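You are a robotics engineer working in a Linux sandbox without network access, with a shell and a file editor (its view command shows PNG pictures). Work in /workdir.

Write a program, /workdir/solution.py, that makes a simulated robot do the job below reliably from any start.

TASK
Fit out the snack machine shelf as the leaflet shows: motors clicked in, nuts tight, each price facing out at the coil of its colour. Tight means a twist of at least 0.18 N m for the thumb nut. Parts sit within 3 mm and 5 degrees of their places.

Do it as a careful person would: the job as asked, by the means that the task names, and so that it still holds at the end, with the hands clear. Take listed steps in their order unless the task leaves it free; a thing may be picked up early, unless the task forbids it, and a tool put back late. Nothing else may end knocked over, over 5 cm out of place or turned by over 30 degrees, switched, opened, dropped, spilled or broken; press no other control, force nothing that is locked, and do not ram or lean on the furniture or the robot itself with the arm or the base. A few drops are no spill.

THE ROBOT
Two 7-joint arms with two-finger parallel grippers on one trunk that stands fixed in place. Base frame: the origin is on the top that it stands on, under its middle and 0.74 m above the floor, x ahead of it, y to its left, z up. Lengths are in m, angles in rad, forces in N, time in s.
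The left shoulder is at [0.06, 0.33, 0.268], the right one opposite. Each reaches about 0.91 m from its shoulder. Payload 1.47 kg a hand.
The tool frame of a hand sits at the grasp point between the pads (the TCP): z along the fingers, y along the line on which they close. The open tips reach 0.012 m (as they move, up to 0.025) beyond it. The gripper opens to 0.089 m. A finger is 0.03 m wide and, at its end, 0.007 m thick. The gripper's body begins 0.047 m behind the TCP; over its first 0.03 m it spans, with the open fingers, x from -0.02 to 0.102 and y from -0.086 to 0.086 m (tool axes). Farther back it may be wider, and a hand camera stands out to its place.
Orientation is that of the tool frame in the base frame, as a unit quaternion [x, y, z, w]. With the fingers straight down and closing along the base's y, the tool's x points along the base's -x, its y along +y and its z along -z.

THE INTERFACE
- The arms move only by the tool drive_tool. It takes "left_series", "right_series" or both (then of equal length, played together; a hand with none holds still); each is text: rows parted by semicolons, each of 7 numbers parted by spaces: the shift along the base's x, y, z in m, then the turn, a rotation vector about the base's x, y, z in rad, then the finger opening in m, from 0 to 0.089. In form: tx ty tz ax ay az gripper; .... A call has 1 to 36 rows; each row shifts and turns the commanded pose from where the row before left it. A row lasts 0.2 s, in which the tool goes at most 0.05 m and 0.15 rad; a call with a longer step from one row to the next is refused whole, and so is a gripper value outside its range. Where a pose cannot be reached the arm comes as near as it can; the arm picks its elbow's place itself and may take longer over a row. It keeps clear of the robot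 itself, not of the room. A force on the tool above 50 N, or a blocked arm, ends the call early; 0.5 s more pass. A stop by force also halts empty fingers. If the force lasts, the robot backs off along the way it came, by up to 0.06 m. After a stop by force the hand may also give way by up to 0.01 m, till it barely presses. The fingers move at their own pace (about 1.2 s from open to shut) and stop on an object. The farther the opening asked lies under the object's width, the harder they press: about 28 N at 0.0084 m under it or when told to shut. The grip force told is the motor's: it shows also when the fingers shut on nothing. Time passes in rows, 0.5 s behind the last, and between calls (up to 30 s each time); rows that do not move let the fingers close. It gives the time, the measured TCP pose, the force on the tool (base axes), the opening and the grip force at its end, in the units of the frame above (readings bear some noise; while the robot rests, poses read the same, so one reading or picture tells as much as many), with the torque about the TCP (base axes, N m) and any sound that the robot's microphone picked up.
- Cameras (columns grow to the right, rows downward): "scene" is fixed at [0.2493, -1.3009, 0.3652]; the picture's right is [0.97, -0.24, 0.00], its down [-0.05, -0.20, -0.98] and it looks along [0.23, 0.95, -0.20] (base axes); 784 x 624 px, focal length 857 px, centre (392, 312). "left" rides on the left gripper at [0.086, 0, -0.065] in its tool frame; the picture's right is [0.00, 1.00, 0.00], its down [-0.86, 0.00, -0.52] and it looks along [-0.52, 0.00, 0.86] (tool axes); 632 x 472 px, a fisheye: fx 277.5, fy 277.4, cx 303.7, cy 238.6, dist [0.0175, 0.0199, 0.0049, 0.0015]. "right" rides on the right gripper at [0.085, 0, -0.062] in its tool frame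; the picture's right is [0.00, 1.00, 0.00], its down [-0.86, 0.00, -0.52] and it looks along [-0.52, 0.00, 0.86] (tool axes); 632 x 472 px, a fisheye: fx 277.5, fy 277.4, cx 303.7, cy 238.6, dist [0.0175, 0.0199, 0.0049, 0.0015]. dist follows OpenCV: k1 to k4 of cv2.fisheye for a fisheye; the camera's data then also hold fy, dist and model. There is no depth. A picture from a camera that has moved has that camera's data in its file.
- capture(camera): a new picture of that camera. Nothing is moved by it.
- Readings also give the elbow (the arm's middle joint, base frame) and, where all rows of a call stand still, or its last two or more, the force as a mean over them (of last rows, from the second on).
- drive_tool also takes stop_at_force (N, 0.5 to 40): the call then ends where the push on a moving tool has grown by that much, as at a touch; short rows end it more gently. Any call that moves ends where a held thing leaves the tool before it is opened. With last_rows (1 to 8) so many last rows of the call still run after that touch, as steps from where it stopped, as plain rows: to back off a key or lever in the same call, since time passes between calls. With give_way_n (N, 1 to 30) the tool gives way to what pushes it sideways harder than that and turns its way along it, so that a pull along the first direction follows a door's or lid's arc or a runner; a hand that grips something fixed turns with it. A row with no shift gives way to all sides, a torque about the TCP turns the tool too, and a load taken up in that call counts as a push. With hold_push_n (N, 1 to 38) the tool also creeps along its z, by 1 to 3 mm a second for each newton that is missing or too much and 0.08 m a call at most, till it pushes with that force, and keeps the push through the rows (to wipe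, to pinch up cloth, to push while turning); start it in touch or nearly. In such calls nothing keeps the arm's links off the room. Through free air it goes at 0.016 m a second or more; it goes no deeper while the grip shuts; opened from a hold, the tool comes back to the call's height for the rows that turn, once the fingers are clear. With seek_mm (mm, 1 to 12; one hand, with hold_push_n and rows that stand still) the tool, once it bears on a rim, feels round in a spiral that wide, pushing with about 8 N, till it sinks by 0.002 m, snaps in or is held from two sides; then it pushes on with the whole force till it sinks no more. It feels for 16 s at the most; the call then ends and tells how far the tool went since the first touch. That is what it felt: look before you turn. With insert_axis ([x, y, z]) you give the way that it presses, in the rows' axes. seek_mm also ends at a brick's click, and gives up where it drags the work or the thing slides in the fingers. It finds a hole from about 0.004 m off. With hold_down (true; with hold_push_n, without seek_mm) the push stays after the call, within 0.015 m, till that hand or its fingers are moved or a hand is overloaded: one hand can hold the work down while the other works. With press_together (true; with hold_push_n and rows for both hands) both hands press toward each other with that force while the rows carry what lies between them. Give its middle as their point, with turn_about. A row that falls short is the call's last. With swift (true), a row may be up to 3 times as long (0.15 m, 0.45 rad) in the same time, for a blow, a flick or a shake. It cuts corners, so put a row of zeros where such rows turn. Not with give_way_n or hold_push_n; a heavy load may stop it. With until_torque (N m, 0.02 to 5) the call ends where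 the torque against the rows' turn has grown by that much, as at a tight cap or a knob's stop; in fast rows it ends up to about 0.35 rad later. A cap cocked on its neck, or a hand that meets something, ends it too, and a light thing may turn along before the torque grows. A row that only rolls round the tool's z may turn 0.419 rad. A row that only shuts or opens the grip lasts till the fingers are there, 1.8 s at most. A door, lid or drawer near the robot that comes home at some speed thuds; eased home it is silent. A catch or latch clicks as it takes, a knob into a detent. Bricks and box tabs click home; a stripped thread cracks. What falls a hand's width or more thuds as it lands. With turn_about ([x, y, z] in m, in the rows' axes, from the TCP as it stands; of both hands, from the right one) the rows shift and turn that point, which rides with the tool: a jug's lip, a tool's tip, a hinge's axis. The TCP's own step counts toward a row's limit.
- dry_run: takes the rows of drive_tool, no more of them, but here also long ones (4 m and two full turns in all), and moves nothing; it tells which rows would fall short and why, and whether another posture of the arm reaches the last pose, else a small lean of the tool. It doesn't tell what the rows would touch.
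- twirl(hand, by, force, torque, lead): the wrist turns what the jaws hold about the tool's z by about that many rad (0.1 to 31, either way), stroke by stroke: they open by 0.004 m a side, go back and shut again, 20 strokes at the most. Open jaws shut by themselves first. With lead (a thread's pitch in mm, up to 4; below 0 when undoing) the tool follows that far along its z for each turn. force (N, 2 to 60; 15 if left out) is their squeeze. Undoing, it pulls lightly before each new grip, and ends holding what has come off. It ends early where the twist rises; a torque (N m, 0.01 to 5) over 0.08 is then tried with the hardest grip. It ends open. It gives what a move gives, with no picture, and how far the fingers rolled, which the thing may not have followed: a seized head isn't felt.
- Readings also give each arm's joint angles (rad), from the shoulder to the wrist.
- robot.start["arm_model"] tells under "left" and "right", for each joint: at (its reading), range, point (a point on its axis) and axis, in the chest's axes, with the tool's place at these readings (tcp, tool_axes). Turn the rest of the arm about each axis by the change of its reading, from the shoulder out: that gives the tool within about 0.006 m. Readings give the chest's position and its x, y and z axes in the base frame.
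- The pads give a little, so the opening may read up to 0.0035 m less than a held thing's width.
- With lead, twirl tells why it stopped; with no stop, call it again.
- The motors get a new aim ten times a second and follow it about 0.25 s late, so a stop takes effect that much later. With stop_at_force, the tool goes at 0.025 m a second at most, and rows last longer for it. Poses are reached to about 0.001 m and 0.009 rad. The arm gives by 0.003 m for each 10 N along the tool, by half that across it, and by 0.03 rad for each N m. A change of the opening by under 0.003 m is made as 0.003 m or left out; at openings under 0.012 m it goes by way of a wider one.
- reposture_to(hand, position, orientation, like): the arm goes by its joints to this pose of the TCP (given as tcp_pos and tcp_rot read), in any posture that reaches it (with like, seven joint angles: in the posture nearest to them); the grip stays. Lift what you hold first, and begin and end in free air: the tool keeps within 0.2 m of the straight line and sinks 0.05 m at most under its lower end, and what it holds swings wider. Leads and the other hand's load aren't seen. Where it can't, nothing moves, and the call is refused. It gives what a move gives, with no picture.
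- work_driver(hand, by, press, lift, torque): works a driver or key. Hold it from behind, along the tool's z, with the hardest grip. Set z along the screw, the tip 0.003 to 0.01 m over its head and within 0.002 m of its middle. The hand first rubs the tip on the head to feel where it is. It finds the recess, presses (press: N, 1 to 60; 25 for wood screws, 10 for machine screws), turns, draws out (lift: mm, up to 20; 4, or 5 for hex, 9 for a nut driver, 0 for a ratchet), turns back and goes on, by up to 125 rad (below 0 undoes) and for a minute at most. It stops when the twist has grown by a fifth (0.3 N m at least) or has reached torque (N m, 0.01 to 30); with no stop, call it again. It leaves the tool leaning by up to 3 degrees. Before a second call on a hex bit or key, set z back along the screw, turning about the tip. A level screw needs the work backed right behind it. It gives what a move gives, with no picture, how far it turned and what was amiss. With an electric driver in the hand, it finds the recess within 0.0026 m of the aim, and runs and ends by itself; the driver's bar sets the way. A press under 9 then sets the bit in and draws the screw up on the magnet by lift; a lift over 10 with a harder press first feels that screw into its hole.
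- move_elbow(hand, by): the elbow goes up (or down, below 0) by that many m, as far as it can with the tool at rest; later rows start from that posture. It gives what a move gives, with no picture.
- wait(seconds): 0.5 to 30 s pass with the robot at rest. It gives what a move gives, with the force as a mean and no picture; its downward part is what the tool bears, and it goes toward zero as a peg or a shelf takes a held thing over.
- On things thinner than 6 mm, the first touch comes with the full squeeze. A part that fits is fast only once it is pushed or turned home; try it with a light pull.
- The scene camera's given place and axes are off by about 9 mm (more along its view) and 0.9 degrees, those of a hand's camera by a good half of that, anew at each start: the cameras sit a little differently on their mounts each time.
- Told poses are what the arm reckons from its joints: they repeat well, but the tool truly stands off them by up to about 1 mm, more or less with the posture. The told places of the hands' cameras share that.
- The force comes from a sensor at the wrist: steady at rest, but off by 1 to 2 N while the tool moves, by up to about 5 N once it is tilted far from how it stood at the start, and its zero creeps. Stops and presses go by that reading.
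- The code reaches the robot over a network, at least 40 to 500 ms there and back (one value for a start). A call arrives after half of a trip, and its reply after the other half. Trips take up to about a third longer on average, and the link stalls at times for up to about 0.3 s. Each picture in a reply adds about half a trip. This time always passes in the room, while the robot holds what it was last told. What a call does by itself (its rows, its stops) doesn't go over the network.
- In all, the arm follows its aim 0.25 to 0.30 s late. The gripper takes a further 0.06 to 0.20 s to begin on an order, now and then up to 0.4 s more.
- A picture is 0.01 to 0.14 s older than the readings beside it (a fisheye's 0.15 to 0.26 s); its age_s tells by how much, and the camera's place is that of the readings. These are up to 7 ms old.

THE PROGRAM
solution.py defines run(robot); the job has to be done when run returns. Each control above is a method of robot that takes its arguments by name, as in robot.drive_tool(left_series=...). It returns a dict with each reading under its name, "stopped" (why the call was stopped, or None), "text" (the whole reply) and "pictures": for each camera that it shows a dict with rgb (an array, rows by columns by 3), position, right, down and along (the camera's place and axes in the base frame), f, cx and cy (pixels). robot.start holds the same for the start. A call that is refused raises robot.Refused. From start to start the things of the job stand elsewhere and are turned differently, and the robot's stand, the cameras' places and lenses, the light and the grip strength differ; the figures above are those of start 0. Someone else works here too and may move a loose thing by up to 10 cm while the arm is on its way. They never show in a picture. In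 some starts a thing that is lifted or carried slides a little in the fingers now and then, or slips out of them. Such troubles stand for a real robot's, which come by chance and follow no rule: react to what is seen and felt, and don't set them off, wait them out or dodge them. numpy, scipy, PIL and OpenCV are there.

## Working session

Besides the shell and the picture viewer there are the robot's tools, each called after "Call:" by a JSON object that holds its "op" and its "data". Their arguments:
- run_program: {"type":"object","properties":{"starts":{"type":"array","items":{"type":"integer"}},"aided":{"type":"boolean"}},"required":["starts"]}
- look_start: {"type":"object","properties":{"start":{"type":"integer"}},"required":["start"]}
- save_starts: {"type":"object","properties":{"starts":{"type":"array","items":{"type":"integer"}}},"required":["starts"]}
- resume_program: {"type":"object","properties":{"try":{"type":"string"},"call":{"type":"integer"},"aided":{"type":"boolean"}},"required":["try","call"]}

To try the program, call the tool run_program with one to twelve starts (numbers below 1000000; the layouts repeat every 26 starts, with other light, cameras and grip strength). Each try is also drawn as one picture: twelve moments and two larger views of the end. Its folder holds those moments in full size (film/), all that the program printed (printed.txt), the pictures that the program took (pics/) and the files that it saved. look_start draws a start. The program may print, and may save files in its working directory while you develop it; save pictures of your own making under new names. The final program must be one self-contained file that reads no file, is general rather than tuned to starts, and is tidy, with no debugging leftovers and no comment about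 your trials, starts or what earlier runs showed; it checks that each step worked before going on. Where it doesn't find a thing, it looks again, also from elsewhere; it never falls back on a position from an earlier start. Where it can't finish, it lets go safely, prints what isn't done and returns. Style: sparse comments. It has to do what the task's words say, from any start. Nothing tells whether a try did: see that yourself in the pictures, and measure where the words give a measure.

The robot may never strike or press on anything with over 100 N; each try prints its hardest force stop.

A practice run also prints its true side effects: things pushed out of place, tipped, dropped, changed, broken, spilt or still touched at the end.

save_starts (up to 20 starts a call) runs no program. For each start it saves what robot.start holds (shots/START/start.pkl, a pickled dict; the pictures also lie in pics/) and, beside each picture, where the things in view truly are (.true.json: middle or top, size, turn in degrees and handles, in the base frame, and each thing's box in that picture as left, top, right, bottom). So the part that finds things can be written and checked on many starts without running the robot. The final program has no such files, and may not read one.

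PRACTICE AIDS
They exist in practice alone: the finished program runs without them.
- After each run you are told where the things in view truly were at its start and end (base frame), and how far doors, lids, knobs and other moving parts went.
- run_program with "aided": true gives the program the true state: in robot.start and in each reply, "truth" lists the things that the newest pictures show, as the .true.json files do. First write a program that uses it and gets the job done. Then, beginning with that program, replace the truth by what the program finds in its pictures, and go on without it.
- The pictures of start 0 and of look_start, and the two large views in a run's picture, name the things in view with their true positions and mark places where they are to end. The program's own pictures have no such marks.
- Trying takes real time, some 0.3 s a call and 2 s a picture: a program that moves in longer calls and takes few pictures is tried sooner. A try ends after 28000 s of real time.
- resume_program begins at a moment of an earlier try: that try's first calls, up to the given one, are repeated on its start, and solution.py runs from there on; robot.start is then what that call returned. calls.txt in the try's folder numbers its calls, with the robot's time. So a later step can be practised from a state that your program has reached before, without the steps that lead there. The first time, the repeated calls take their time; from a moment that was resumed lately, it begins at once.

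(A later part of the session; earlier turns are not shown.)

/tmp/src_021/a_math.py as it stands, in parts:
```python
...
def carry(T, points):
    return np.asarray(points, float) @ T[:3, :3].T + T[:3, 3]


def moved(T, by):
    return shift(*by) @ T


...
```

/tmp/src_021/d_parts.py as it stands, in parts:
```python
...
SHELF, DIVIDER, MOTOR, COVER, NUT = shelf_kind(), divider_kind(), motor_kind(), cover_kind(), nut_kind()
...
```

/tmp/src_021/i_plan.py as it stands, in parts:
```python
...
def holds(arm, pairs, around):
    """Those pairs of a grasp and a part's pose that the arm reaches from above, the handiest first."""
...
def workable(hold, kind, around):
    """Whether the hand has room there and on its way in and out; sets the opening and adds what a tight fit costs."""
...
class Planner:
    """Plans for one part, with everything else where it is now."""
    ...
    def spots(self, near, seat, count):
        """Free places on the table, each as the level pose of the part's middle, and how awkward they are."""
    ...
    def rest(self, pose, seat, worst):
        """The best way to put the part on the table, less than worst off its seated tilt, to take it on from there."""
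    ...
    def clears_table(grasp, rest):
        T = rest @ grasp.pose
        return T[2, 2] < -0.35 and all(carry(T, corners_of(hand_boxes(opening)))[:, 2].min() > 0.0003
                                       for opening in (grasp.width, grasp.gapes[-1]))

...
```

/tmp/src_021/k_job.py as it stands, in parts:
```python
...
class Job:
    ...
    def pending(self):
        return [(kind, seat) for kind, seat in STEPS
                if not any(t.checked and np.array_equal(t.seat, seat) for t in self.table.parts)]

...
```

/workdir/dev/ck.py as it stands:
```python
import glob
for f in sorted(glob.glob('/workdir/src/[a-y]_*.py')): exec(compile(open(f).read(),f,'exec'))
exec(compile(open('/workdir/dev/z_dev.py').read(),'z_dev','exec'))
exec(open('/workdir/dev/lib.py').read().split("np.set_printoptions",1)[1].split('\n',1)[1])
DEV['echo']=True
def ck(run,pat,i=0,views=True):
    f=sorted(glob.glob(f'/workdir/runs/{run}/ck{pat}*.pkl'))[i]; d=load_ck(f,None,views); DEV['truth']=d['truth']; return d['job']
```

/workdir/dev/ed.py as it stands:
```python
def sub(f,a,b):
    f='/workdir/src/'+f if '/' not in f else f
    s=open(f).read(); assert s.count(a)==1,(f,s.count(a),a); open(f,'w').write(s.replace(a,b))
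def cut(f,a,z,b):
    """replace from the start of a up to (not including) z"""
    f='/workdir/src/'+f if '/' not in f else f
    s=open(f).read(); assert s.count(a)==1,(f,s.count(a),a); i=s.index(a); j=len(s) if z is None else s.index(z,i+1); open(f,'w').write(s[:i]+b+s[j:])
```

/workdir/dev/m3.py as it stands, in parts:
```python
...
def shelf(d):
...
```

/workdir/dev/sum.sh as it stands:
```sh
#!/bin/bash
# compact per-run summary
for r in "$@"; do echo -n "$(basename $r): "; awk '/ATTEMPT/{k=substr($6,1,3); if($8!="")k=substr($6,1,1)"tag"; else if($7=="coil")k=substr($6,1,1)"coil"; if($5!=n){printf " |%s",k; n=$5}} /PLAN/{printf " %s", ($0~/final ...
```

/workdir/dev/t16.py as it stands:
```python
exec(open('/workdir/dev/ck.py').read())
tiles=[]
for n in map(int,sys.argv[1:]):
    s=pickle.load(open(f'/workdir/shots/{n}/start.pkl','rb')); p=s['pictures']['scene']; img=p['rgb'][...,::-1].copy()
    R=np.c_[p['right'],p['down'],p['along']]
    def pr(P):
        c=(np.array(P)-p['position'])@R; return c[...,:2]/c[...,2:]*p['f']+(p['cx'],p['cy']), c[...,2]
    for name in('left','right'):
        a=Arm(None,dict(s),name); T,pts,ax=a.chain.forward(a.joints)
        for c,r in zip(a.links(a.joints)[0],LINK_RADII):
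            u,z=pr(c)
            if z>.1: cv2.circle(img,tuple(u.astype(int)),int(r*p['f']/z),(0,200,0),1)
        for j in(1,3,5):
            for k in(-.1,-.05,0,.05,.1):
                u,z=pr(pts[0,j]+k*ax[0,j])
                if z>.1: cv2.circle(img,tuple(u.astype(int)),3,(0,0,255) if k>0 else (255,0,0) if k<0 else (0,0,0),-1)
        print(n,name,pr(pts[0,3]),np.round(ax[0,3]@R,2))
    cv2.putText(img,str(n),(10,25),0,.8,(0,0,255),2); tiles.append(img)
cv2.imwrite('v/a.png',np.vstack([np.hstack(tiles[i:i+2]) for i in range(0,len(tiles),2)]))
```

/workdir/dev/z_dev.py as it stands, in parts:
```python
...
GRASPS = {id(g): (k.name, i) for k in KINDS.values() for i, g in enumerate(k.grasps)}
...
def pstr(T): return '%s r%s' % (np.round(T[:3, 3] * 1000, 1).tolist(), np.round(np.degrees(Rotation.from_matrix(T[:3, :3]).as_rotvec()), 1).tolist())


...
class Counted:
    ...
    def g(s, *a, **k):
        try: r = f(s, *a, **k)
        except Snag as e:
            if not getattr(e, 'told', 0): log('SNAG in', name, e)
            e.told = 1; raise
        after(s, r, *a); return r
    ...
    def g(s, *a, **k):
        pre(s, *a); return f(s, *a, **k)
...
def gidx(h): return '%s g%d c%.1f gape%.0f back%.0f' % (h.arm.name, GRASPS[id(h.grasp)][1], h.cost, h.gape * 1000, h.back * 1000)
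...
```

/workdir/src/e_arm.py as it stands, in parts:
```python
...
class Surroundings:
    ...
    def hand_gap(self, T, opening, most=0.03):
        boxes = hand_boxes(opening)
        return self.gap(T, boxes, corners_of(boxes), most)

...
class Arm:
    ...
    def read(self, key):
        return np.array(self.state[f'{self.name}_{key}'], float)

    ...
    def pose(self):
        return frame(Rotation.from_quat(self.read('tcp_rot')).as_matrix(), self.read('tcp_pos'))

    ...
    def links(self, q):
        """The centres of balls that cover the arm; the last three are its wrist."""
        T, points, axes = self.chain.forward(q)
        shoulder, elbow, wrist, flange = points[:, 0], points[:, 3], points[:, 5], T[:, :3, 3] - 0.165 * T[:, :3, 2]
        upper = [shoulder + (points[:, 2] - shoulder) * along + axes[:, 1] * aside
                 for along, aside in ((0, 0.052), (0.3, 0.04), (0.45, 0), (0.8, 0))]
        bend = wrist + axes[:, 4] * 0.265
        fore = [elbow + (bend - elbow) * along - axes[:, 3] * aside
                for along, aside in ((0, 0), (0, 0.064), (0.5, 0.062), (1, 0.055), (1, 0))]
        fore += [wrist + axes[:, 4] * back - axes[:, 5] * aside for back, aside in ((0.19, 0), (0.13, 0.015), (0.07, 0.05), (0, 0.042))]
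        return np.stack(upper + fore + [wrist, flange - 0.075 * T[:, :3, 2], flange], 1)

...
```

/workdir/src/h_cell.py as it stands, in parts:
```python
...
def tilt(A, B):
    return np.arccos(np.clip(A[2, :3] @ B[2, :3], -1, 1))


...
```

View /workdir/v/a.png

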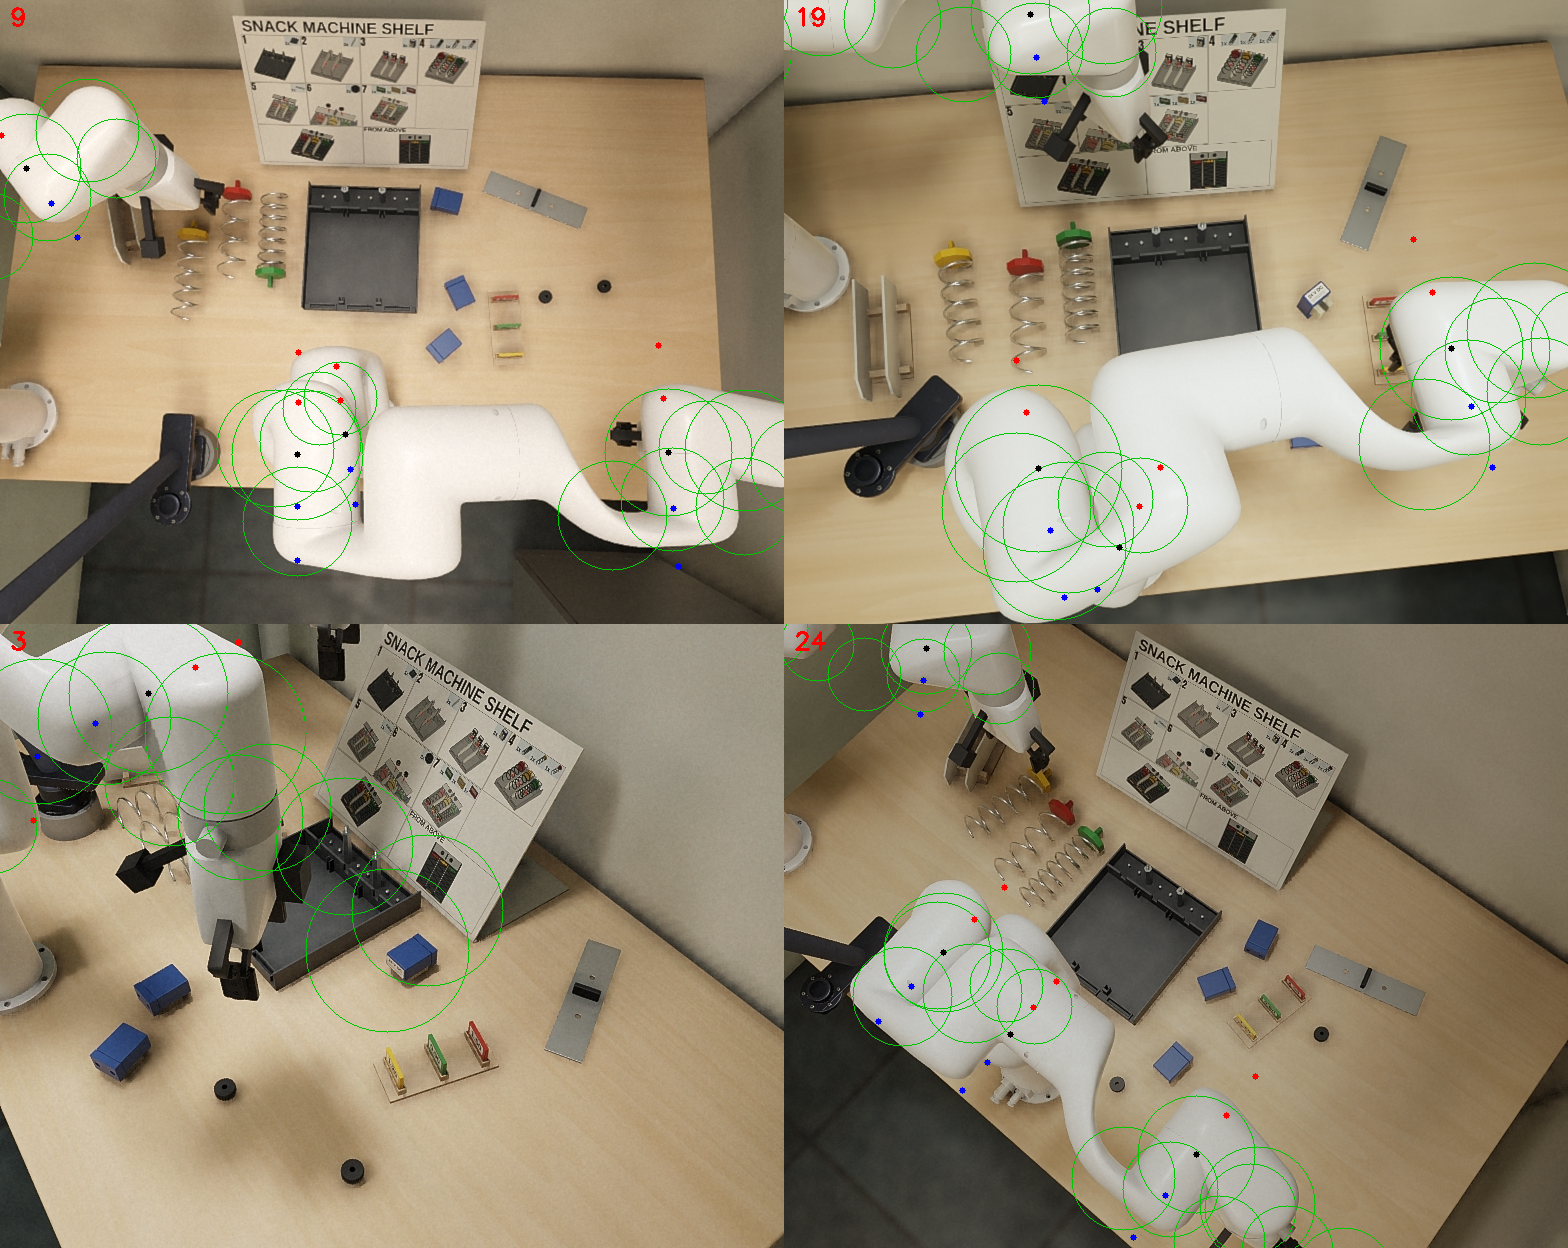

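```bash
cd /workdir && python3 - <<'E'
exec(open('/workdir/dev/ed.py').read())
sub('e_arm.py',"        bend = wrist + axes[:, 4] * 0.265\n","        inward = -self.chain.sense * axes[:, 4]\n        bend = wrist + inward * 0.265\n")
sub('e_arm.py',"wrist + axes[:, 4] * back","wrist + inward * back")
E
python3 dev/t16.py 9 19  >/dev/null
```

```text
(no output)
```

View /workdir/v/a.png

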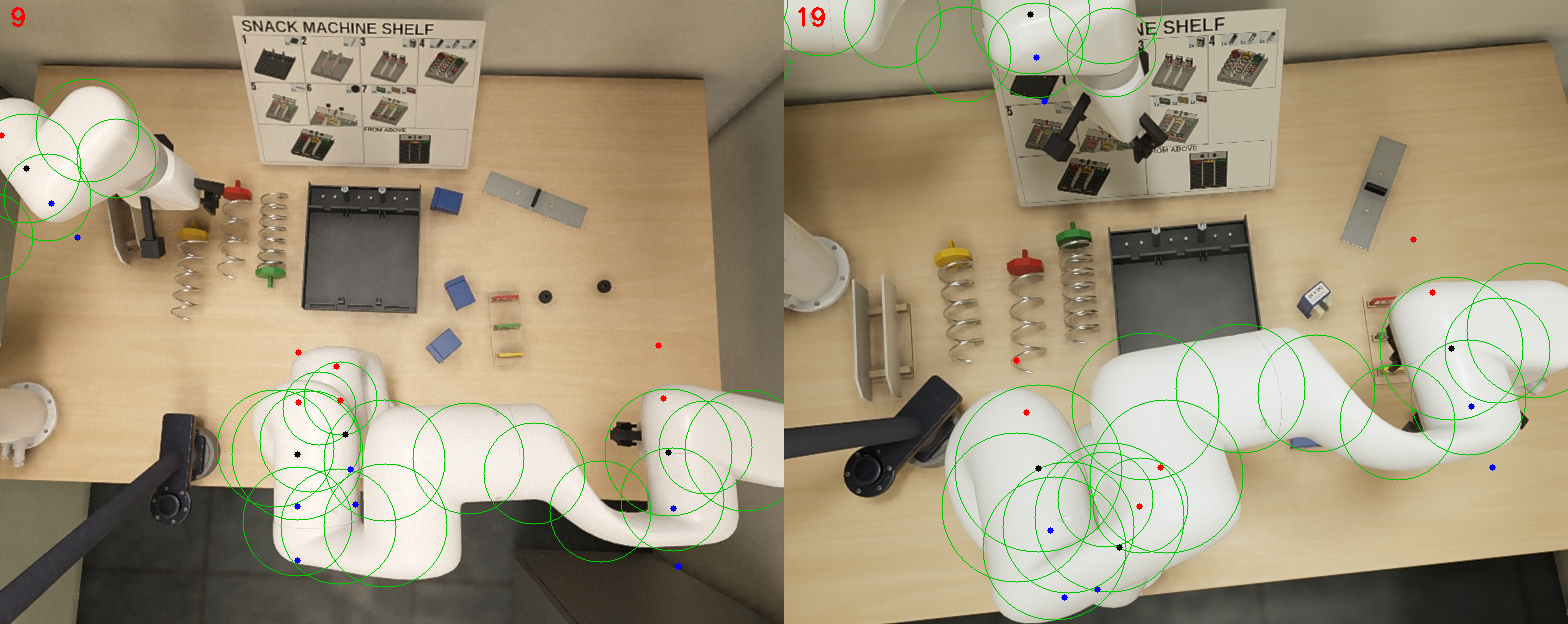

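```bash
cd /workdir && grep -v "snap \(left\|right\)" runs/021_start39/log.txt | grep -v "  \. " | head -40 | cut -c1-200; cat runs/021_start39/printed.txt | head
```

```text
33 t45 c8 calibrate 0.62 ERR [0.0, 1.0, -1.0] yaw-0 tilt 0/0 [[-1.0, 0.4, 4.7, 2.1, 9.7, -0.1], [0.6, -0.1, -0.8, 3.6, 4.8, -7.4]]
33 t45 c9 search leaflet m3464 l3464 e0.30 c0.42 x5804  ERR [0.0, -4.0, -2.0] yaw-1 tilt 0/0
42 t78 c24 search leaflet m3788 l3788 e0.36 c0.41 x6233  ERR [-16.0, 19.0, -2.0] yaw0 tilt 0/0
46 t100 c41 search leaflet m6325 l6325 e0.65 c0.36 x7155  ERR [-0.0, 0.0, -2.0] yaw0 tilt 0/0
62 t159 c112 SNAG in look stopped (left hand): the arm was blocked (forearm on something outside); the commanded pose is now the measured one
62 t159 c112 END done 0 MB 184
Stopped: stopped (left hand): the arm was blocked (forearm on something outside); the commanded pose is now the measured one
Not done: divider, divider, motor, motor, motor, red coil, yellow coil, green coil, cover, thumb nut, thumb nut, red price tag, yellow price tag, green price tag
```

```bash
cd /workdir && dev/sum.sh runs/021_start32; grep -v "snap \(left\|right\)" runs/021_start32/log.txt | awk '$1>=150' | grep -v "  \. " | head -70 | cut -c1-200
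```

```text
021_start32:  |div F 12.1 Si |div Fi |mot r [bring:the measured one@148] r F |mot r F |mot [plan:to take it@240] [plan:to take it@248] [plan:to take it@251] [plan:to take it@254] [plan:to take it@257] [plan:to take it@260] [plan:to take it@263] [plan:to take it@266] [plan:to take it@273] [plan:to take it@282] [plan:to take it@287] [plan:to take it@290] [plan:to take it@297] [plan:to take it@300] END t596 c150 227
154 t320 c83 search motor m108 l23 e0.26 c0.20 x508  ERR [14.0, -21.0, 9.0] yaw-94 tilt 0/90
158 t326 c84 search motor m785 l442 e0.67 c0.39 x956  ERR [0.0, 2.0, -1.0] yaw-0 tilt 90/90
158 t326 c92 PLAN motor rest pick right g43 c0.6 gape64 back85 put right g43 c8.0 gape54 back85 lift24
162 t339 c92 refit True motor [0.0, -0.0, -0.2] [-0.7 -0.9  0. ] ERR [-1.0, 1.0, -1.0] yaw1 tilt 90/90
172 t357 c92 gauge_load  [-0. -0.  0.] [-0.0, 0.0, 0.0] ERR [0.0, 1.0, 0.0] yaw-1 tilt 0/0
175 t362 c92 lower short 0.4 off [-0.3 -0.5  0.4]
178 t366 c92 ATTEMPT 2 motor
178 t366 c92 PLAN motor final pick right g0 c1.4 gape44 back85 put right g0 c3.3 gape44 back85 lift52
182 t373 c93 refit True motor [0.0, -0.0, 0.2] [ 0.  -0.2 -0. ] ERR [-0.0, 1.0, -0.0] yaw-0 tilt 0/0
190 t388 c93 gauge_load  [-0.2  0.  -0. ] [-0.0, -0.0, -0.0] ERR [-1.0, 1.0, 0.0] yaw0 tilt 0/0
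190 t388 c93 gauge_shelf 0.66 [1.4, -0.4, -0.0] r[0.0, -0.0, -0.0] view [ 0.1  0.  -0.2]
193 t394 c93 lower short 1.7 off [ 0.3 -0.1  1.7]
198 t402 c93 ATTEMPT 3 motor
198 t402 c102 PLAN motor rest pick right g92 c2.1 gape64 back85 put right g92 c8.4 gape64 back85 lift24
202 t416 c102 refit True motor [-0.0, 0.0, 0.0] [-0.1 -1.6  0. ] ERR [-0.0, -1.0, -0.0] yaw0 tilt 90/90
209 t429 c103   ! reposture_to REFUSED it found no way there; nothing moved
212 t437 c103 gauge_load  [-0.3  0.1 -0. ] [0.0, -0.0, -0.0] ERR [1.0, 1.0, -0.0] yaw-0 tilt 0/0
215 t442 c103 lower short 0.3 off [-0.7 -0.1  0.3]
218 t446 c103 ATTEMPT 3 motor
218 t446 c103 PLAN motor final pick right g0 c1.4 gape44 back85 put right g0 c3.5 gape44 back85 lift52
222 t452 c103 refit True motor [0.0, -0.0, 0.1] [-0.5 -0.9  0. ] ERR [0.0, 1.0, -0.0] yaw0 tilt 0/0
230 t467 c104 gauge_load  [0.3 0.  0.1] [-0.0, 0.0, -0.0] ERR [-0.0, 0.0, -0.0] yaw0 tilt 0/0
230 t467 c104 gauge_shelf 0.78 [0.1, -0.1, -0.0] r[0.0, -0.0, 0.0] view [ 0.   0.  -0.2]
233 t473 c104 lower short 1.6 off [-0.3 -0.4  1.6]
240 t484 c104 ATTEMPT 4 motor
240 t484 c106 LOSE motor
240 t484 c106 SNAG in plan no way to take it
240 t484 c106 ATTEMPT 4 motor
244 t492 c107 search motor m126 l20 e0.35 c0.20 x387  ERR [1.0, -0.0, -0.0] yaw-141 tilt 90/90
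248 t497 c108 search motor m1163 l216 e0.65 c0.66 x927  ERR [0.0, 1.0, -1.0] yaw0 tilt 90/90
248 t497 c111 LOSE motor
248 t497 c111 SNAG in plan no way to take it
248 t497 c111 ATTEMPT 4 motor
251 t505 c111 search motor m514 l121 e0.67 c0.68 x428  ERR [0.0, 1.0, -1.0] yaw-0 tilt 90/90
251 t505 c113 LOSE motor
251 t505 c113 SNAG in plan no way to take it
251 t505 c113 ATTEMPT 4 motor
254 t510 c114 search motor m516 l119 e0.67 c0.68 x431  ERR [0.0, 1.0, -1.0] yaw-0 tilt 90/90
254 t510 c116 LOSE motor
254 t510 c116 SNAG in plan no way to take it
254 t510 c116 ATTEMPT 4 motor
257 t516 c117 search motor m515 l116 e0.68 c0.68 x427  ERR [0.0, 1.0, -1.0] yaw-0 tilt 90/90
257 t516 c120 LOSE motor
257 t516 c120 SNAG in plan no way to take it
257 t516 c120 ATTEMPT 4 motor
260 t522 c120 search motor m512 l114 e0.68 c0.67 x427  ERR [0.0, 1.0, -1.0] yaw-0 tilt 90/90
260 t522 c123 LOSE motor
260 t522 c123 SNAG in plan no way to take it
260 t522 c123 ATTEMPT 4 motor
263 t528 c124 search motor m512 l113 e0.68 c0.67 x427  ERR [0.0, 1.0, -1.0] yaw-0 tilt 90/90
263 t528 c126 LOSE motor
263 t528 c126 SNAG in plan no way to take it
263 t528 c126 ATTEMPT 4 motor
266 t534 c127 search motor m517 l118 e0.68 c0.68 x429  ERR [0.0, 1.0, -1.0] yaw-0 tilt 90/90
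266 t534 c128 LOSE motor
266 t534 c128 SNAG in plan no way to take it
266 t534 c128 ATTEMPT 4 motor
269 t540 c129 search motor m141 l17 e0.37 c0.22 x375  ERR [2.0, 2.0, -0.0] yaw50 tilt 90/90
273 t546 c131 search motor m1201 l310 e0.66 c0.66 x961  ERR [0.0, 1.0, -0.0] yaw-0 tilt 90/90
273 t546 c133 LOSE motor
273 t546 c133 SNAG in plan no way to take it
273 t546 c133 ATTEMPT 4 motor
278 t554 c134 search motor m66 l16 e0.30 c0.15 x415  ERR [-4.0, -2.0, 9.0] yaw-86 tilt 0/90
282 t559 c135 search motor m1189 l344 e0.70 c0.65 x982  ERR [0.0, 1.0, -0.0] yaw-0 tilt 90/90
282 t559 c137 LOSE motor
282 t559 c137 SNAG in plan no way to take it
282 t559 c137 ATTEMPT 4 motor
287 t567 c138 search motor m591 l362 e0.81 c0.63 x504 TILTED ERR [-0.0, 1.0, -1.0] yaw0 tilt 91/90
287 t567 c140 LOSE motor
287 t567 c140 SNAG in plan no way to take it
```

```bash
cd /workdir && cat src/g_find.py
```

```text
# ---------------------------------------------------------------- finding things

WORK_AREA = (-0.3, -1.0), (1.05, 0.65)
# Per colour, against the table's: warmth, its rise with shade, its spread, greenness, its spread, range of lightness.
PALETTE = np.array([
    (0.0, 0.28, 0.035, 0.002, 0.012, -0.3, 0.15), (-0.27, 0.04, 0.03, -0.03, 0.01, -1.9, -0.35),
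    (-0.2, 0.03, 0.035, -0.03, 0.01, -2.2, -1.0), (-0.065, 0.07, 0.035, -0.01, 0.012, -0.7, -0.05),
    (-0.23, 0.13, 0.04, -0.02, 0.014, -0.5, 0.15), (-0.17, 0.15, 0.05, -0.02, 0.014, -0.5, 0.25),
    (0.0, 0.2, 0.06, 0.01, 0.014, -1.0, 0.1), (-0.95, 0.2, 0.13, -0.115, 0.02, -1.4, -0.2),
    (0.85, 0.0, 0.11, -0.36, 0.05, -1.4, -0.4), (1.0, 0.0, 0.13, 0.36, 0.06, -1.1, -0.2),
    (-0.03, 0.0, 0.1, 0.46, 0.08, -1.5, -0.4)], np.float32)


def tints(pixels, wood):
    """How well each pixel matches each colour, as eight times its log odds against the best."""
    r, g, b = np.log((pixels + 10) / (wood + 10)).astype(np.float32).T[:, :, None]
    warm, rise, warm_spread, green, green_spread, low, high = PALETTE.T
    light = (r + g + b) / 3
    blur = 1 + np.clip(-light, 0, 1.2)
    off = (((r - b - warm + rise * np.maximum(light, -1.2)) / (warm_spread * blur)) ** 2
           + ((g - (r + b) / 2 - green) / (green_spread * blur)) ** 2
           + ((light - np.clip(light, low, high)) / 0.25) ** 2)
    odds = -4 * np.log1p(off / 5) - 0.5 * np.log(warm_spread * green_spread * (high - low + 0.5))
    return np.clip(8 * (odds - odds.max(1, keepdims=True)), -127, 0).astype(np.int8)


def grain(image):
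    """The strength and direction of edges as the cosine and sine of twice their angle, sharp to blurred."""
    gx, gy = (cv2.Sobel(image, cv2.CV_32F, *order, scale=0.25) for order in ((1, 0), (0, 1)))
    xx, yy, xy = (gx * gx).sum(2), (gy * gy).sum(2), (gx * gy).sum(2)
    field = np.dstack([xx - yy, 2 * xy]) / (xx + yy + 250)[..., None]
    field = cv2.resize(field, None, fx=0.5, fy=0.5, interpolation=cv2.INTER_AREA)
    return [(cv2.GaussianBlur(field, (0, 0), blur) * blur).reshape(-1, 2).astype(np.float16) for blur in (0.8, 1.8, 4)]


def ground(view, height=0.0):
    """Where each ray of a view meets a level plane."""
    T = view.pose
    rays = view.camera.rays @ T[:3, :3].T
    return T[:2, 3] + rays[:, :2] * ((height - T[2, 3]) / np.minimum(rays[:, 2:], -0.01))


def develop(view, bare):
    """Reads a view's colours against those of the table, which may show in the bare cells."""
    pixels = cv2.resize(view.image, None, fx=0.5, fy=0.5, interpolation=cv2.INTER_AREA).reshape(-1, 3).astype(np.float32)
    r, g, b = np.log(pixels + 10).T
    wooden = bare & (pixels[:, 1] > 110) & (np.abs(r - b - 0.33) < 0.17) & (np.abs(g - (r + b) / 2 - 0.04) < 0.08)
    if wooden.sum() > 2500 or view.camera.wood is None:
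        view.camera.wood = np.median(pixels[wooden if wooden.any() else bare], axis=0)
    view.tints, view.edges = tints(pixels, view.camera.wood), grain(view.image)


def overhead(view, grid):
    """For a level grid of points: their cells in a view, their distances and the edges there as seen from above."""
    P = carry(inv(view.pose), grid).astype(np.float32)
    pixels = view.camera.project(P)
    cells = view.camera.cells(pixels)
    across = np.sqrt(view.edges[0][cells] @ np.complex64((1, 1j)))
    dy, dx = ((d @ np.complex64((1, -1j)) * across).real for d in np.gradient(pixels, axis=(0, 1)))
    return cells, norm(P), np.abs(across) ** 2 * np.exp(2j * np.arctan2(dy, dx))


def table_sides(views, bases):
    """The four sides of the table top, each as an outward normal and its distance from the origin."""
    step = 0.005
    grid = np.dstack(np.meshgrid(np.arange(-0.6, 1.5, step), np.arange(-1.5, 1.2, step), 0.0))
    votes, field, weight = 0, 0, 0.1
    for view in views:
        cells, far, edges = overhead(view, grid)
        odds, trust = view.tints / 8, (view.scenery([])[1][cells] != UNSEEN) / far ** 2
        votes = votes + trust * np.tanh((odds[:, WOOD] - np.delete(odds, [WOOD, IVORY, GREY], 1).max(1)) / 2)[cells]
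        field, weight = field + trust * edges, weight + trust
    rows, columns = np.nonzero(np.abs(field / weight)[5:-5, 5:-5] > 0.05) + np.array([[5], [5]])
    points, field, wooden = grid[rows, columns, :2], (field / weight)[rows, columns], votes / weight > 0.3

    def side(normal):
        right, up = np.round(4 * normal).astype(int)
        strength = np.clip((field * np.conj(normal @ (1, 1j)) ** 2).real, 0, 0.16) * wooden[rows - up, columns - right]
        profile = np.convolve(np.bincount(((points @ normal + 2.5) * 1000).astype(int), strength, 5000), np.ones(12), 'same')
        profile[:int(((bases @ normal).max() + 2.54) * 1000)] = 0
        last = np.flatnonzero(profile >= 0.45 * profile.max()).max()
        return *normal, (last - 30 + profile[last - 30:last + 1].argmax()) / 1000 - 2.5, profile.max()

    options = np.array([[side(n) for n in ring(1, 4, phase=phase)] for phase in np.arange(0, 1, 1 / 120)])
    return options[options[..., 3].sum(1).argmax(), :, :3]


def within(sides, points, margin=0.0):
    return (points[..., :2] @ sides[:, :2].T < sides[:, 2] - margin).all(-1)


def nudged(poses, centre, steps):
    """Poses shifted and turned, each about its own copy of a point."""
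    turns = Rotation.from_rotvec(steps[:, 3:]).as_matrix()
    arms, out = poses[:, :3, :3] @ centre, poses.copy()
    out[:, :3, :3] = turns @ poses[:, :3, :3]
    out[:, :3, 3] += steps[:, :3] + arms - out[:, :3, :3] @ centre
    return out


def apart(kind, A, B):
    """How far two poses of a kind differ, as the largest shift of its corners."""
    corners = corners_of(kind.bounds[None])
    return min(norm(carry(A, corners) - carry(B @ twin, corners)).max() for twin in kind.twins)


class Search:
    """Looks for one more thing in some views, given the others."""

    def __init__(self, views, others, sides, arm=None):
        self.views, self.others, self.sides, self.arm = views, others, sides, arm
        self.random, self.layers = np.random.default_rng(0), []
        for view in views:
            depth, colour = view.scenery(others)
            known = (colour != UNSEEN) & ((depth < 9) | within(sides, ground(view)))
            behind = np.take_along_axis(view.tints, np.where(known, colour, 0)[:, None].astype(int), 1)
            gain = np.tanh((view.tints - np.maximum(behind, -32).astype(np.float32)) / 24) * known[:, None]
            self.layers.append((view, depth, gain.astype(np.float16)))

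    def seeds(self, kind, heights, count, near=None):
        """Places where the kind's colour shows and is not yet accounted for."""
        step = kind.mark_size / 3
        low, high = WORK_AREA if near is None else (near[:2] - 0.16, near[:2] + 0.16)
        grid = np.stack(np.meshgrid(heights, *(np.arange(a, b, step) for a, b in zip(low, high)), indexing='ij'), -1)
        points = grid.reshape(-1, 3)[:, [1, 2, 0]]
        total, weight = np.zeros(len(points)), np.full(len(points), 3.0)
        for view, depth, gain in self.layers:
            P = carry(inv(view.pose), points)
            cells = view.camera.cells(view.camera.project(P))
            trust = (norm(P) < depth[cells] + 0.004) / (norm(P) ** 2 + 0.05)
            total, weight = total + trust * np.maximum(gain[cells, kind.colour], 0), weight + trust
        merit = (within(self.sides, points) * (total / weight) ** 2).reshape(grid.shape[:3])
        merit = np.array([cv2.GaussianBlur(level, (0, 0), 1.3) for level in merit]).ravel()
        found = []
        while len(found) < count and merit.max() > (0.15 * found[0][1] if found else 0.002):
            found.append((points[merit.argmax()], merit.max()))
            merit[norm(points - found[-1][0]) < 1.5 * kind.mark_size] = -1
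        return [point for point, _ in found]

    def traces(self, kind, rest, count, near=None):
        """Poses at which the edges of the kind's top show, for things that are much like the table in colour."""
        step, points = 0.003, carry(rest, kind.shape.points)
        top = points[:, 2] > points[:, 2].max() - 0.5 * MM
        height, runs = points[top, 2].mean(), kind.shape.tangents[top] @ rest[:3, :3].T
        low, high = (WORK_AREA if near is None else (near[:2] - 0.25, near[:2] + 0.25))
        grid = np.dstack(np.meshgrid(*(np.arange(a, b, step) for a, b in zip(low, high)), height))
        field, weight = 0, 3.0
        for view, depth, _ in self.layers:
            cells, far, lines = overhead(view, grid)
            trust = (far < depth[cells]) / (far ** 2 + 0.05)
            field, weight = field + trust * lines, weight + trust
        field = field / weight * within(self.sides, grid)
        radius = int(norm(points[:, :2]).max() / step) + 2
        best, yaws, found = np.full(field.shape, -np.inf), np.zeros(field.shape), []
        for yaw in np.radians(np.arange(0, 360, 4)):
            columns, rows = np.round(carry(turn(Z, yaw), points[top])[:, :2] / step).astype(int).T + radius
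            stencil = np.zeros((2 * radius + 1, 2 * radius + 1), complex)
            np.add.at(stencil, (rows, columns), -(unit(runs) @ (1, 1j, 0) * np.exp(1j * yaw)) ** 2)
            merit = sum(cv2.filter2D(part(field).astype(np.float32), -1, part(stencil).astype(np.float32))
                        for part in (np.real, np.imag))
            yaws[merit > best], best = yaw, np.maximum(merit, best)
        for _ in range(count):
            row, column = np.unravel_index(best.argmax(), best.shape)
            centre = planar(*grid[row, column, :2], yaws[row, column])
            found += [centre @ turn(Z, half) @ rest for half in (0, np.pi)]
            best[max(row - 3, 0):row + 4, max(column - 3, 0):column + 4] = -1
        return found

    def rough(self, kind, poses, slack):
        """A quick merit for many poses, blind to what a thing hides of itself."""
        shape, merit = kind.shape, np.zeros(len(poses))
        every, each = len(shape.patches) // 110 + 1, len(shape.points) // 110 + 1
        faces, colours = shape.patches[::every], shape.patch_colours[::every]
        lines = np.vstack([shape.points[::each], shape.wire[::2]])
        tangents = np.vstack([shape.tangents[::each], shape.wire_runs[::2]])
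        points = np.vstack([faces, lines, lines + tangents * 2 * MM]).astype(np.float32)
        sides, sharp = shape.sides[::each], shape.sharp[::each]
        for view, depth, gain in self.layers:
            T = (view.origin(self.arm) @ poses).astype(np.float32)
            eye = -np.einsum('nd,ndk->nk', T[:, :3, 3], T[:, :3, :3])
            P = points @ T[:, :3, :3].transpose(0, 2, 1) + T[:, None, :3, 3]
            far, pixels = np.sqrt(np.einsum('nkd,nkd->nk', P, P)), view.camera.project(P)
            cells = view.camera.cells(pixels[:, :-len(lines)])
            seen = far[:, :-len(lines)] < depth[cells] + 0.004
            a, b = len(faces), len(faces) + len(lines)
            facing = np.maximum(eye @ shape.patch_normals[::every].T - (faces * shape.patch_normals[::every]).sum(1), 0)
            area = facing / far[:, :a] ** 3 * every * (2 * shape.step * view.camera.focal[0]) ** 2
            turned = sum(eye @ n.T > (n * shape.points[::each]).sum(1) for n in (sides[:, 0], sides[:, 1]))
            length = np.c_[np.where(turned == 1, 1, 0.4 * (turned == 2) * sharp) * each * shape.step,
                           np.full((len(poses), len(shape.wire[::2])), 0.012)] / (2 * MM)
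            u, v = np.moveaxis(pixels[:, b:] - pixels[:, a:b], -1, 0)
            field = view.edges[np.searchsorted((1.5, 5), slack * view.camera.focal[0] / np.median(far[:, 0]))][cells[:, a:]]
            match = ((v * v - u * u) * field[..., 0] - 2 * u * v * field[..., 1]) / (np.hypot(u, v) + 1e-6)
            merit += (0.004 / kind.mark_size * (seen[:, :a] * area * gain[cells[:, :a], colours]).sum(1)
                      + (seen[:, a:] * length * match).sum(1)) * view.weight(kind, T)
        return merit

    def climb(self, kind, poses, spread, keep):
        """Random ascent from many poses; gives the best ones that differ from each other."""
        slack = max(spread[:3].max(), 0.5 * spread[3:].max() * kind.shape.radius)
        merit = np.concatenate([self.rough(kind, poses[i:i + 500], slack) for i in range(0, len(poses), 500)])
        scales = np.geomspace(1, 0.0006 / slack, int(2.6 * np.log(slack / 0.0004)) + 1)
        for scale, count in zip(scales, np.geomspace(90, 10, len(scales))):
            poses = self.distinct(kind, poses, merit, max(count, keep))
            tries = int(np.clip(300 / len(poses), 10, 40))
            steps = self.random.normal(size=(len(poses), tries, 6)) * spread * scale
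            steps[:, 0] = 0
            trials = nudged(np.repeat(poses, tries, 0), kind.mark, steps.reshape(-1, 6))
            merit = self.rough(kind, trials, slack * scale).reshape(len(poses), tries)
            poses, merit = trials[np.arange(len(poses)) * tries + merit.argmax(1)], merit.max(1)
        return self.distinct(kind, poses, merit, keep)

    @staticmethod
    def distinct(kind, poses, merit, count):
        marks = corners_of(kind.bounds[None])[[0, 3, 5, 6]] if len(kind.twins) < 3 else np.array([(0, 0, 0), (0, 0, 0.02)])
        marks = marks @ poses[:, :3, :3].transpose(0, 2, 1) + poses[:, None, :3, 3]
        chosen, merit = [], merit.copy()
        while len(chosen) < count and merit.max() > -np.inf:
            chosen.append(merit.argmax())
            merit[norm(marks - marks[chosen[-1]]).max(1) < min(0.35 * kind.mark_size, 0.012)] = -np.inf
        return poses[chosen]

    def judge(self, kind, pose, freedom, reaches=(3, 2, 1.5)):
        """Fits a thing to the edges; gives it with its merit and the share of its edges and colour that show."""
        thing = Thing(kind, pose)
        thing.arm = self.arm
        sightings = [Sighting(thing, view, depth) for view, depth, _ in self.layers]
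        fit(sightings, {thing: freedom}, reaches)
        sums = np.zeros(4)
        for s, (view, depth, gain) in zip(sightings, self.layers):
            T = view.seen(thing)
            cells, depths, colours = view.camera.cast(kind.shape.solids, T)
            front = depths < depth[cells] + 0.002
            sums += np.r_[s.support(), 4 * gain[cells[front], colours[front]].sum(dtype=float), 4 * front.sum()] * view.weight(kind, T)
        thing.merit = sums[0] - 0.3 * sums[1] + 0.004 / kind.mark_size * sums[2]
        thing.edge_share, thing.colour_share, thing.extent = sums[0] / (sums[1] + 8), sums[2] / (sums[3] + 30), sums[1]
        return thing

    def near(self, kind, poses, spread, freedom, keep=3):
        """The likeliest thing near any of the poses."""
        things = [self.judge(kind, pose, freedom) for pose in [*self.climb(kind, np.array(poses), spread, keep), poses[0]]]
        return max(things, key=lambda t: t.merit)

    def slide(self, thing, axis, span, freedom):
        """Settles a thing along an axis on which its long edges tell nothing."""
        kind, steps = thing.kind, np.arange(span[0], span[1] + 0.1, 1.5) * MM
        trials = [self.judge(kind, moved(thing.pose, step * axis), freedom, (2, 1.5)) for step in steps]
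        merits = np.array([t.merit for t in trials])
        weights = np.exp((merits - merits.max()) / (2 + 0.015 * abs(merits.max())))
        best = trials[merits.argmax()]
        along = np.array([(t.middle - best.middle) @ axis for t in trials])
        return self.judge(kind, moved(best.pose, np.average(along, weights=weights * (np.abs(along) < 4 * MM)) * axis), freedom, (2, 1.5))

    def buried(self, kind, pose):
        points = carry(pose, kind.shape.patches[::5])
        return any(t.kind.shape.inside(carry(inv(t.placed), points)).mean() > 0.2 for t in self.others)

    def best(self, kind, poses, spread, freedom):
        """The same, with its lead over the ways to mistake it."""
        first = self.near(kind, poses, spread, freedom, 4)
        others = [moved(T, (0, 0, kind.foot(first.pose) - kind.foot(T))) for T in first.pose @ np.reshape(kind.mixups, (-1, 4, 4))]
        others = self.climb(kind, np.array(others), spread / 3, len(others)) if others else []
        things = sorted([first] + [self.judge(kind, pose, freedom) for pose in others], key=lambda t: -t.merit)
        things[0].lead = things[0].merit - (things[1].merit if things[1:] else 0)
        return things[0]

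    def guesses(self, kind, rests, near, lifts=(0,)):
        if kind.colour == GREY:
            poses = [pose for rest in rests for lift in lifts for pose in self.traces(kind, moved(rest, lift * Z), 30, near)]
            return [pose for pose in poses if not self.buried(kind, pose)], 0.004, 0.03
        heights = np.unique(np.round([carry(rest, kind.mark)[2] + lift for rest in rests for lift in lifts], 2))
        step = np.clip(0.012 / kind.shape.radius, 0.12, 0.3)
        poses = [planar(*seed[:2], yaw) @ moved(rest, (*-mark[:2], min(lifts, key=lambda lift: abs(mark[2] + lift - seed[2]))))
                 for seed in self.seeds(kind, heights, 4, near) for yaw in np.arange(0, 2 * np.pi / len(kind.twins), step)
                 for rest in rests for mark in [carry(rest, kind.mark)]]
        return poses, 0.3 * kind.mark_size, 0.7 * step

    def lying(self, kind, rests, near=None, shelf=None):
        """The likeliest thing of a kind that lies in one of the given ways, on the table or on the shelf."""
        poses, slack, swing = self.guesses(kind, rests, near)
        if shelf:
            poses = [moved(T, FLOOR * MM * Z * (np.abs(carry(inv(shelf.pose) @ T, kind.shape.middle)[:2]) < (0.11, 0.125)).all())
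                     for T in poses]
        return self.best(kind, poses, np.array([slack, slack, 0, 0, 0, swing]), LYING) if poses else None

    def tumbled(self, kind, near, lying):
        """The likeliest thing of a kind in any pose, as when it has fallen onto others."""
        poses, slack, swing = self.guesses(kind, kind.rests, near, (0.01, 0.03, 0.05))
        poses = np.repeat([*poses, *[lying.pose] * 20] if lying else poses, 4, axis=0)
        if not len(poses):
            return None
        poses = nudged(poses, kind.mark, self.random.normal(size=(len(poses), 6)) * (0, 0, 0.004, 0.3, 0.3, 0))
        found = self.best(kind, poses, np.array([slack, slack, slack, 0.15, 0.15, max(swing, 0.1)]), FREE)
        found.tilted = True
        return found if kind.foot(found.pose) > -0.003 else None
```

```bash
cd /workdir && cat > dev/t17.py <<'E'
exec(open('/workdir/dev/ck.py').read())
job=ck('021_start32','0240_try',views=False); tb=job.table
for t in tb.things: print(t.kind.name,pstr(t.pose), t.seat is not None, t.lost)
print(tb.sides)
th=[t for t in tb.parts if t.kind is MOTOR and t.seat is None][0]
seat=tb.shelf.pose@job.pending()[0][1]
p=Planner(tb,th); off=tilt(th.pose,seat); print('off',off)
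worst=off-.2
rests = [moved(rest, carry(rest, p.kind.shape.middle) * (-1, -1, 0)) for rest in p.kind.rests if tilt(rest, seat) < worst]
grasps = [g for g in p.kind.grasps if any(p.clears_table(g, rest) for rest in rests)]
print(len(rests),len(grasps))
for arm,around in p.arounds.items():
    hs=holds(arm,[(g,th.pose,g.cost) for g in grasps],around); print(arm.name,len(hs))
    for h in hs[:40]: print(GRASPS[id(h.grasp)][1],'%.1f'%h.cost,'gap %.1f'%(1000*around.hand_gap(h.tool,h.grasp.width)),workable(h,p.kind,around),'%.1f'%h.cost,h.gape)
print(len(p.spots(th.pose[:3,3],seat,200)))
E
OMP_NUM_THREADS=1 python3 dev/t17.py
```

```text
mast [0.0, 0.0, 0.0] r[0.0, 0.0, 0.0] False False
column [60.0, 330.0, 0.0] r[0.0, 0.0, 0.0] False False
column [60.0, -330.0, 0.0] r[0.0, 0.0, 0.0] False False
shelf [430.1, -142.3, 0.0] r[0.0, 0.0, 139.0] False False
leaflet [617.4, 52.8, 0.0] r[0.0, 0.0, -45.0] False False
red coil [270.2, 66.2, -0.0] r[-0.0, 0.0, -45.0] False False
yellow coil [217.1, 126.0, -0.0] r[-0.0, 0.0, -48.9] False False
green coil [366.4, 29.2, -0.0] r[0.0, -0.0, -50.7] False False
motor [360.7, -222.1, 5.8] r[0.0, 0.0, 139.0] True False
motor [415.0, -269.3, 5.8] r[0.0, 0.0, 139.0] True False
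motor [389.4, -588.6, 12.0] r[-28.9, -110.9, 110.9] False True
red price tag [654.1, -382.1, 5.0] r[-0.0, -0.0, -59.4] False False
yellow price tag [559.3, -436.9, 5.0] r[0.0, -0.0, -60.3] False False
green price tag [606.9, -409.4, 5.0] r[0.0, -0.0, -60.0] False False
cover [701.4, -237.5, -0.0] r[-0.0, 0.0, 138.7] False False
thumb nut [457.1, -448.4, -0.0] r[0.0, -0.0, 2.7] False False
thumb nut [779.3, -398.4, -0.0] r[0.0, -0.0, 0.2] False False
holder [606.8, -409.5, 0.0] r[0.0, 0.0, -59.4] False False
rack [123.2, 197.5, 0.0] r[0.0, 0.0, -49.6] False False
divider [415.6, -104.1, 5.8] r[0.0, 0.0, 139.0] True False
divider [469.9, -151.3, 5.8] r[0.0, 0.0, 139.0] True False
[[ 0.71  0.71  0.58]
 [-0.71  0.71  0.3 ]
 [-0.71 -0.71  0.26]
 [ 0.71 -0.71  1.1 ]]
off 1.5708308961248558
1 50
left 0
right 5
10 1.0 gap -77.7 False 1.0 None
58 1.6 gap -77.7 False 1.6 None
8 2.7 gap -95.3 False 2.7 None
56 3.3 gap -95.3 False 3.3 None
57 3.5 gap -79.7 False 3.5 None
200
```

```bash
cd /workdir && ls runs/021_start32/ | grep -v "^ck\|^v" ; ls runs/021_start32/pics | tail -3; ls runs/021_start32/film
```

```text
calls.txt
film
film.png
log.txt
model.pkl
pics
printed.txt
solution.py
338_right.png
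341_right.json
341_right.png
00_0s.png
01_23s.png
02_54s.png
03_71s.png
04_95s.png
05_156s.png
06_204s.png
07_260s.png
08_336s.png
09_394s.png
10_488s.png
11_596s.png
```

```bash
cd /workdir && sed -i 's/^seat=tb.shelf.pose/th.lost=False; seat=tb.shelf.pose/' dev/t17.py && cat >> dev/t17.py <<'E'
_pt=Planner.portable
def pt(s,put):
    r=_pt(s,put); print('portable',r,gidx(put),pstr(put.pose),put.pick.q,put.q); return r
Planner.portable=pt
r=p.rest(th.pose,seat,worst); print(r)
E
OMP_NUM_THREADS=1 python3 dev/t17.py | tail -n +26 | cut -c1-220
```

```text
off 1.5708308961248558
1 50
left 0
right 9
10 0.5 gap -2.7 False 0.5 None
8 1.1 gap -20.3 False 1.1 None
58 1.1 gap -2.7 False 1.1 None
56 1.7 gap -20.3 False 1.7 None
57 1.9 gap -4.7 False 1.9 None
6 2.1 gap -49.2 False 2.1 None
7 2.6 gap -5.5 False 2.6 None
54 2.6 gap -49.2 False 2.6 None
55 3.2 gap -5.5 False 3.2 None
200
None
```

```bash
cd /workdir && python3 - <<'E'
import json,glob,collections
for n in range(26):
    seen={}
    for f in glob.glob(f'shots/{n}/pics/*.true.json'):
        d=json.load(open(f)); d=d if isinstance(d,list) else d.get('things',d)
        for t in d:
            if 'motor' in t['name']: seen[tuple(round(x,3) for x in t['centre'])]=(t.get('tilt'),t['size'])
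    print(n,[(k[2],v[0]) for k,v in seen.items()])
E
grep "motor" runs/021_start32/log.txt | head -12 | cut -c1-170
```

```text
0 [(0.011, 0), (0.02, 90), (0.029, 0), (0.02, 90)]
1 [(0.011, 0), (0.02, 90), (0.02, 90), (0.02, 90)]
2 [(0.011, 0), (0.02, 90), (0.029, 0), (0.02, 90)]
3 [(0.011, 0), (0.02, 90), (0.02, 90), (0.02, 90)]
4 [(0.011, 0), (0.02, 90), (0.02, 90), (0.02, 90)]
5 [(0.011, 0), (0.02, 90), (0.02, 90), (0.029, 0)]
6 [(0.011, 0), (0.02, 90), (0.02, 90), (0.02, 90)]
7 [(0.011, 0), (0.02, 90), (0.02, 90), (0.029, 0)]
8 [(0.011, 0), (0.02, 90), (0.02, 90), (0.029, 0)]
9 [(0.011, 0), (0.02, 90), (0.02, 90), (0.02, 90)]
10 [(0.011, 0), (0.02, 90), (0.02, 90), (0.02, 90)]
11 [(0.011, 0), (0.02, 90), (0.02, 90), (0.02, 90)]
12 [(0.011, 0), (0.02, 90), (0.02, 90), (0.02, 90)]
13 [(0.011, 0), (0.02, 90), (0.02, 90), (0.02, 90)]
14 [(0.011, 0), (0.02, 90), (0.02, 90), (0.02, 90)]
15 [(0.011, 0), (0.02, 90), (0.02, 90), (0.029, 0)]
16 [(0.011, 0), (0.02, 90), (0.02, 90), (0.02, 90)]
17 [(0.011, 0), (0.02, 90), (0.029, 0), (0.02, 90)]
18 [(0.011, 0), (0.02, 90), (0.02, 90), (0.029, 0)]
19 [(0.011, 0), (0.02, 90), (0.02, 90), (0.029, 0)]
20 [(0.011, 0), (0.02, 90), (0.029, 0), (0.02, 90)]
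21 [(0.011, 0), (0.02, 90), (0.02, 90), (0.02, 90)]
22 [(0.011, 0), (0.02, 90), (0.029, 0), (0.02, 90)]
23 [(0.011, 0), (0.02, 90), (0.029, 0), (0.02, 90)]
24 [(0.011, 0), (0.02, 90), (0.02, 90), (0.02, 90)]
25 [(0.011, 0), (0.02, 90), (0.02, 90), (0.029, 0)]
63 t96 c32 search motor m3971 l1465 e0.67 c0.67 x4106  ERR [0.0, 1.0, -1.0] yaw0 tilt 90/90
63 t96 c35 search motor m2679 l855 e0.69 c0.63 x2827  ERR [0.0, 2.0, -1.0] yaw1 tilt 90/90
63 t96 c37 search motor m2395 l676 e0.71 c0.68 x2422  ERR [-0.0, -0.0, -1.0] yaw0 tilt 90/90
136 t279 c74 ATTEMPT 2 motor
136 t279 c82 PLAN motor rest pick right g92 c5.1 gape64 back85 put right g92 c11.7 gape64 back85 lift24
141 t297 c82 refit True motor [-0.0, -0.0, -0.2] [-0.9  0.4  0. ] ERR [-1.0, 0.0, -1.0] yaw-0 tilt 90/90
148 t314 c82 ATTEMPT 2 motor
149 t315 c82 LOSE motor
154 t320 c83 search motor m108 l23 e0.26 c0.20 x508  ERR [14.0, -21.0, 9.0] yaw-94 tilt 0/90
158 t326 c84 search motor m785 l442 e0.67 c0.39 x956  ERR [0.0, 2.0, -1.0] yaw-0 tilt 90/90
158 t326 c92 PLAN motor rest pick right g43 c0.6 gape64 back85 put right g43 c8.0 gape54 back85 lift24
162 t339 c92 refit True motor [0.0, -0.0, -0.2] [-0.7 -0.9  0. ] ERR [-1.0, 1.0, -1.0] yaw1 tilt 90/90
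```

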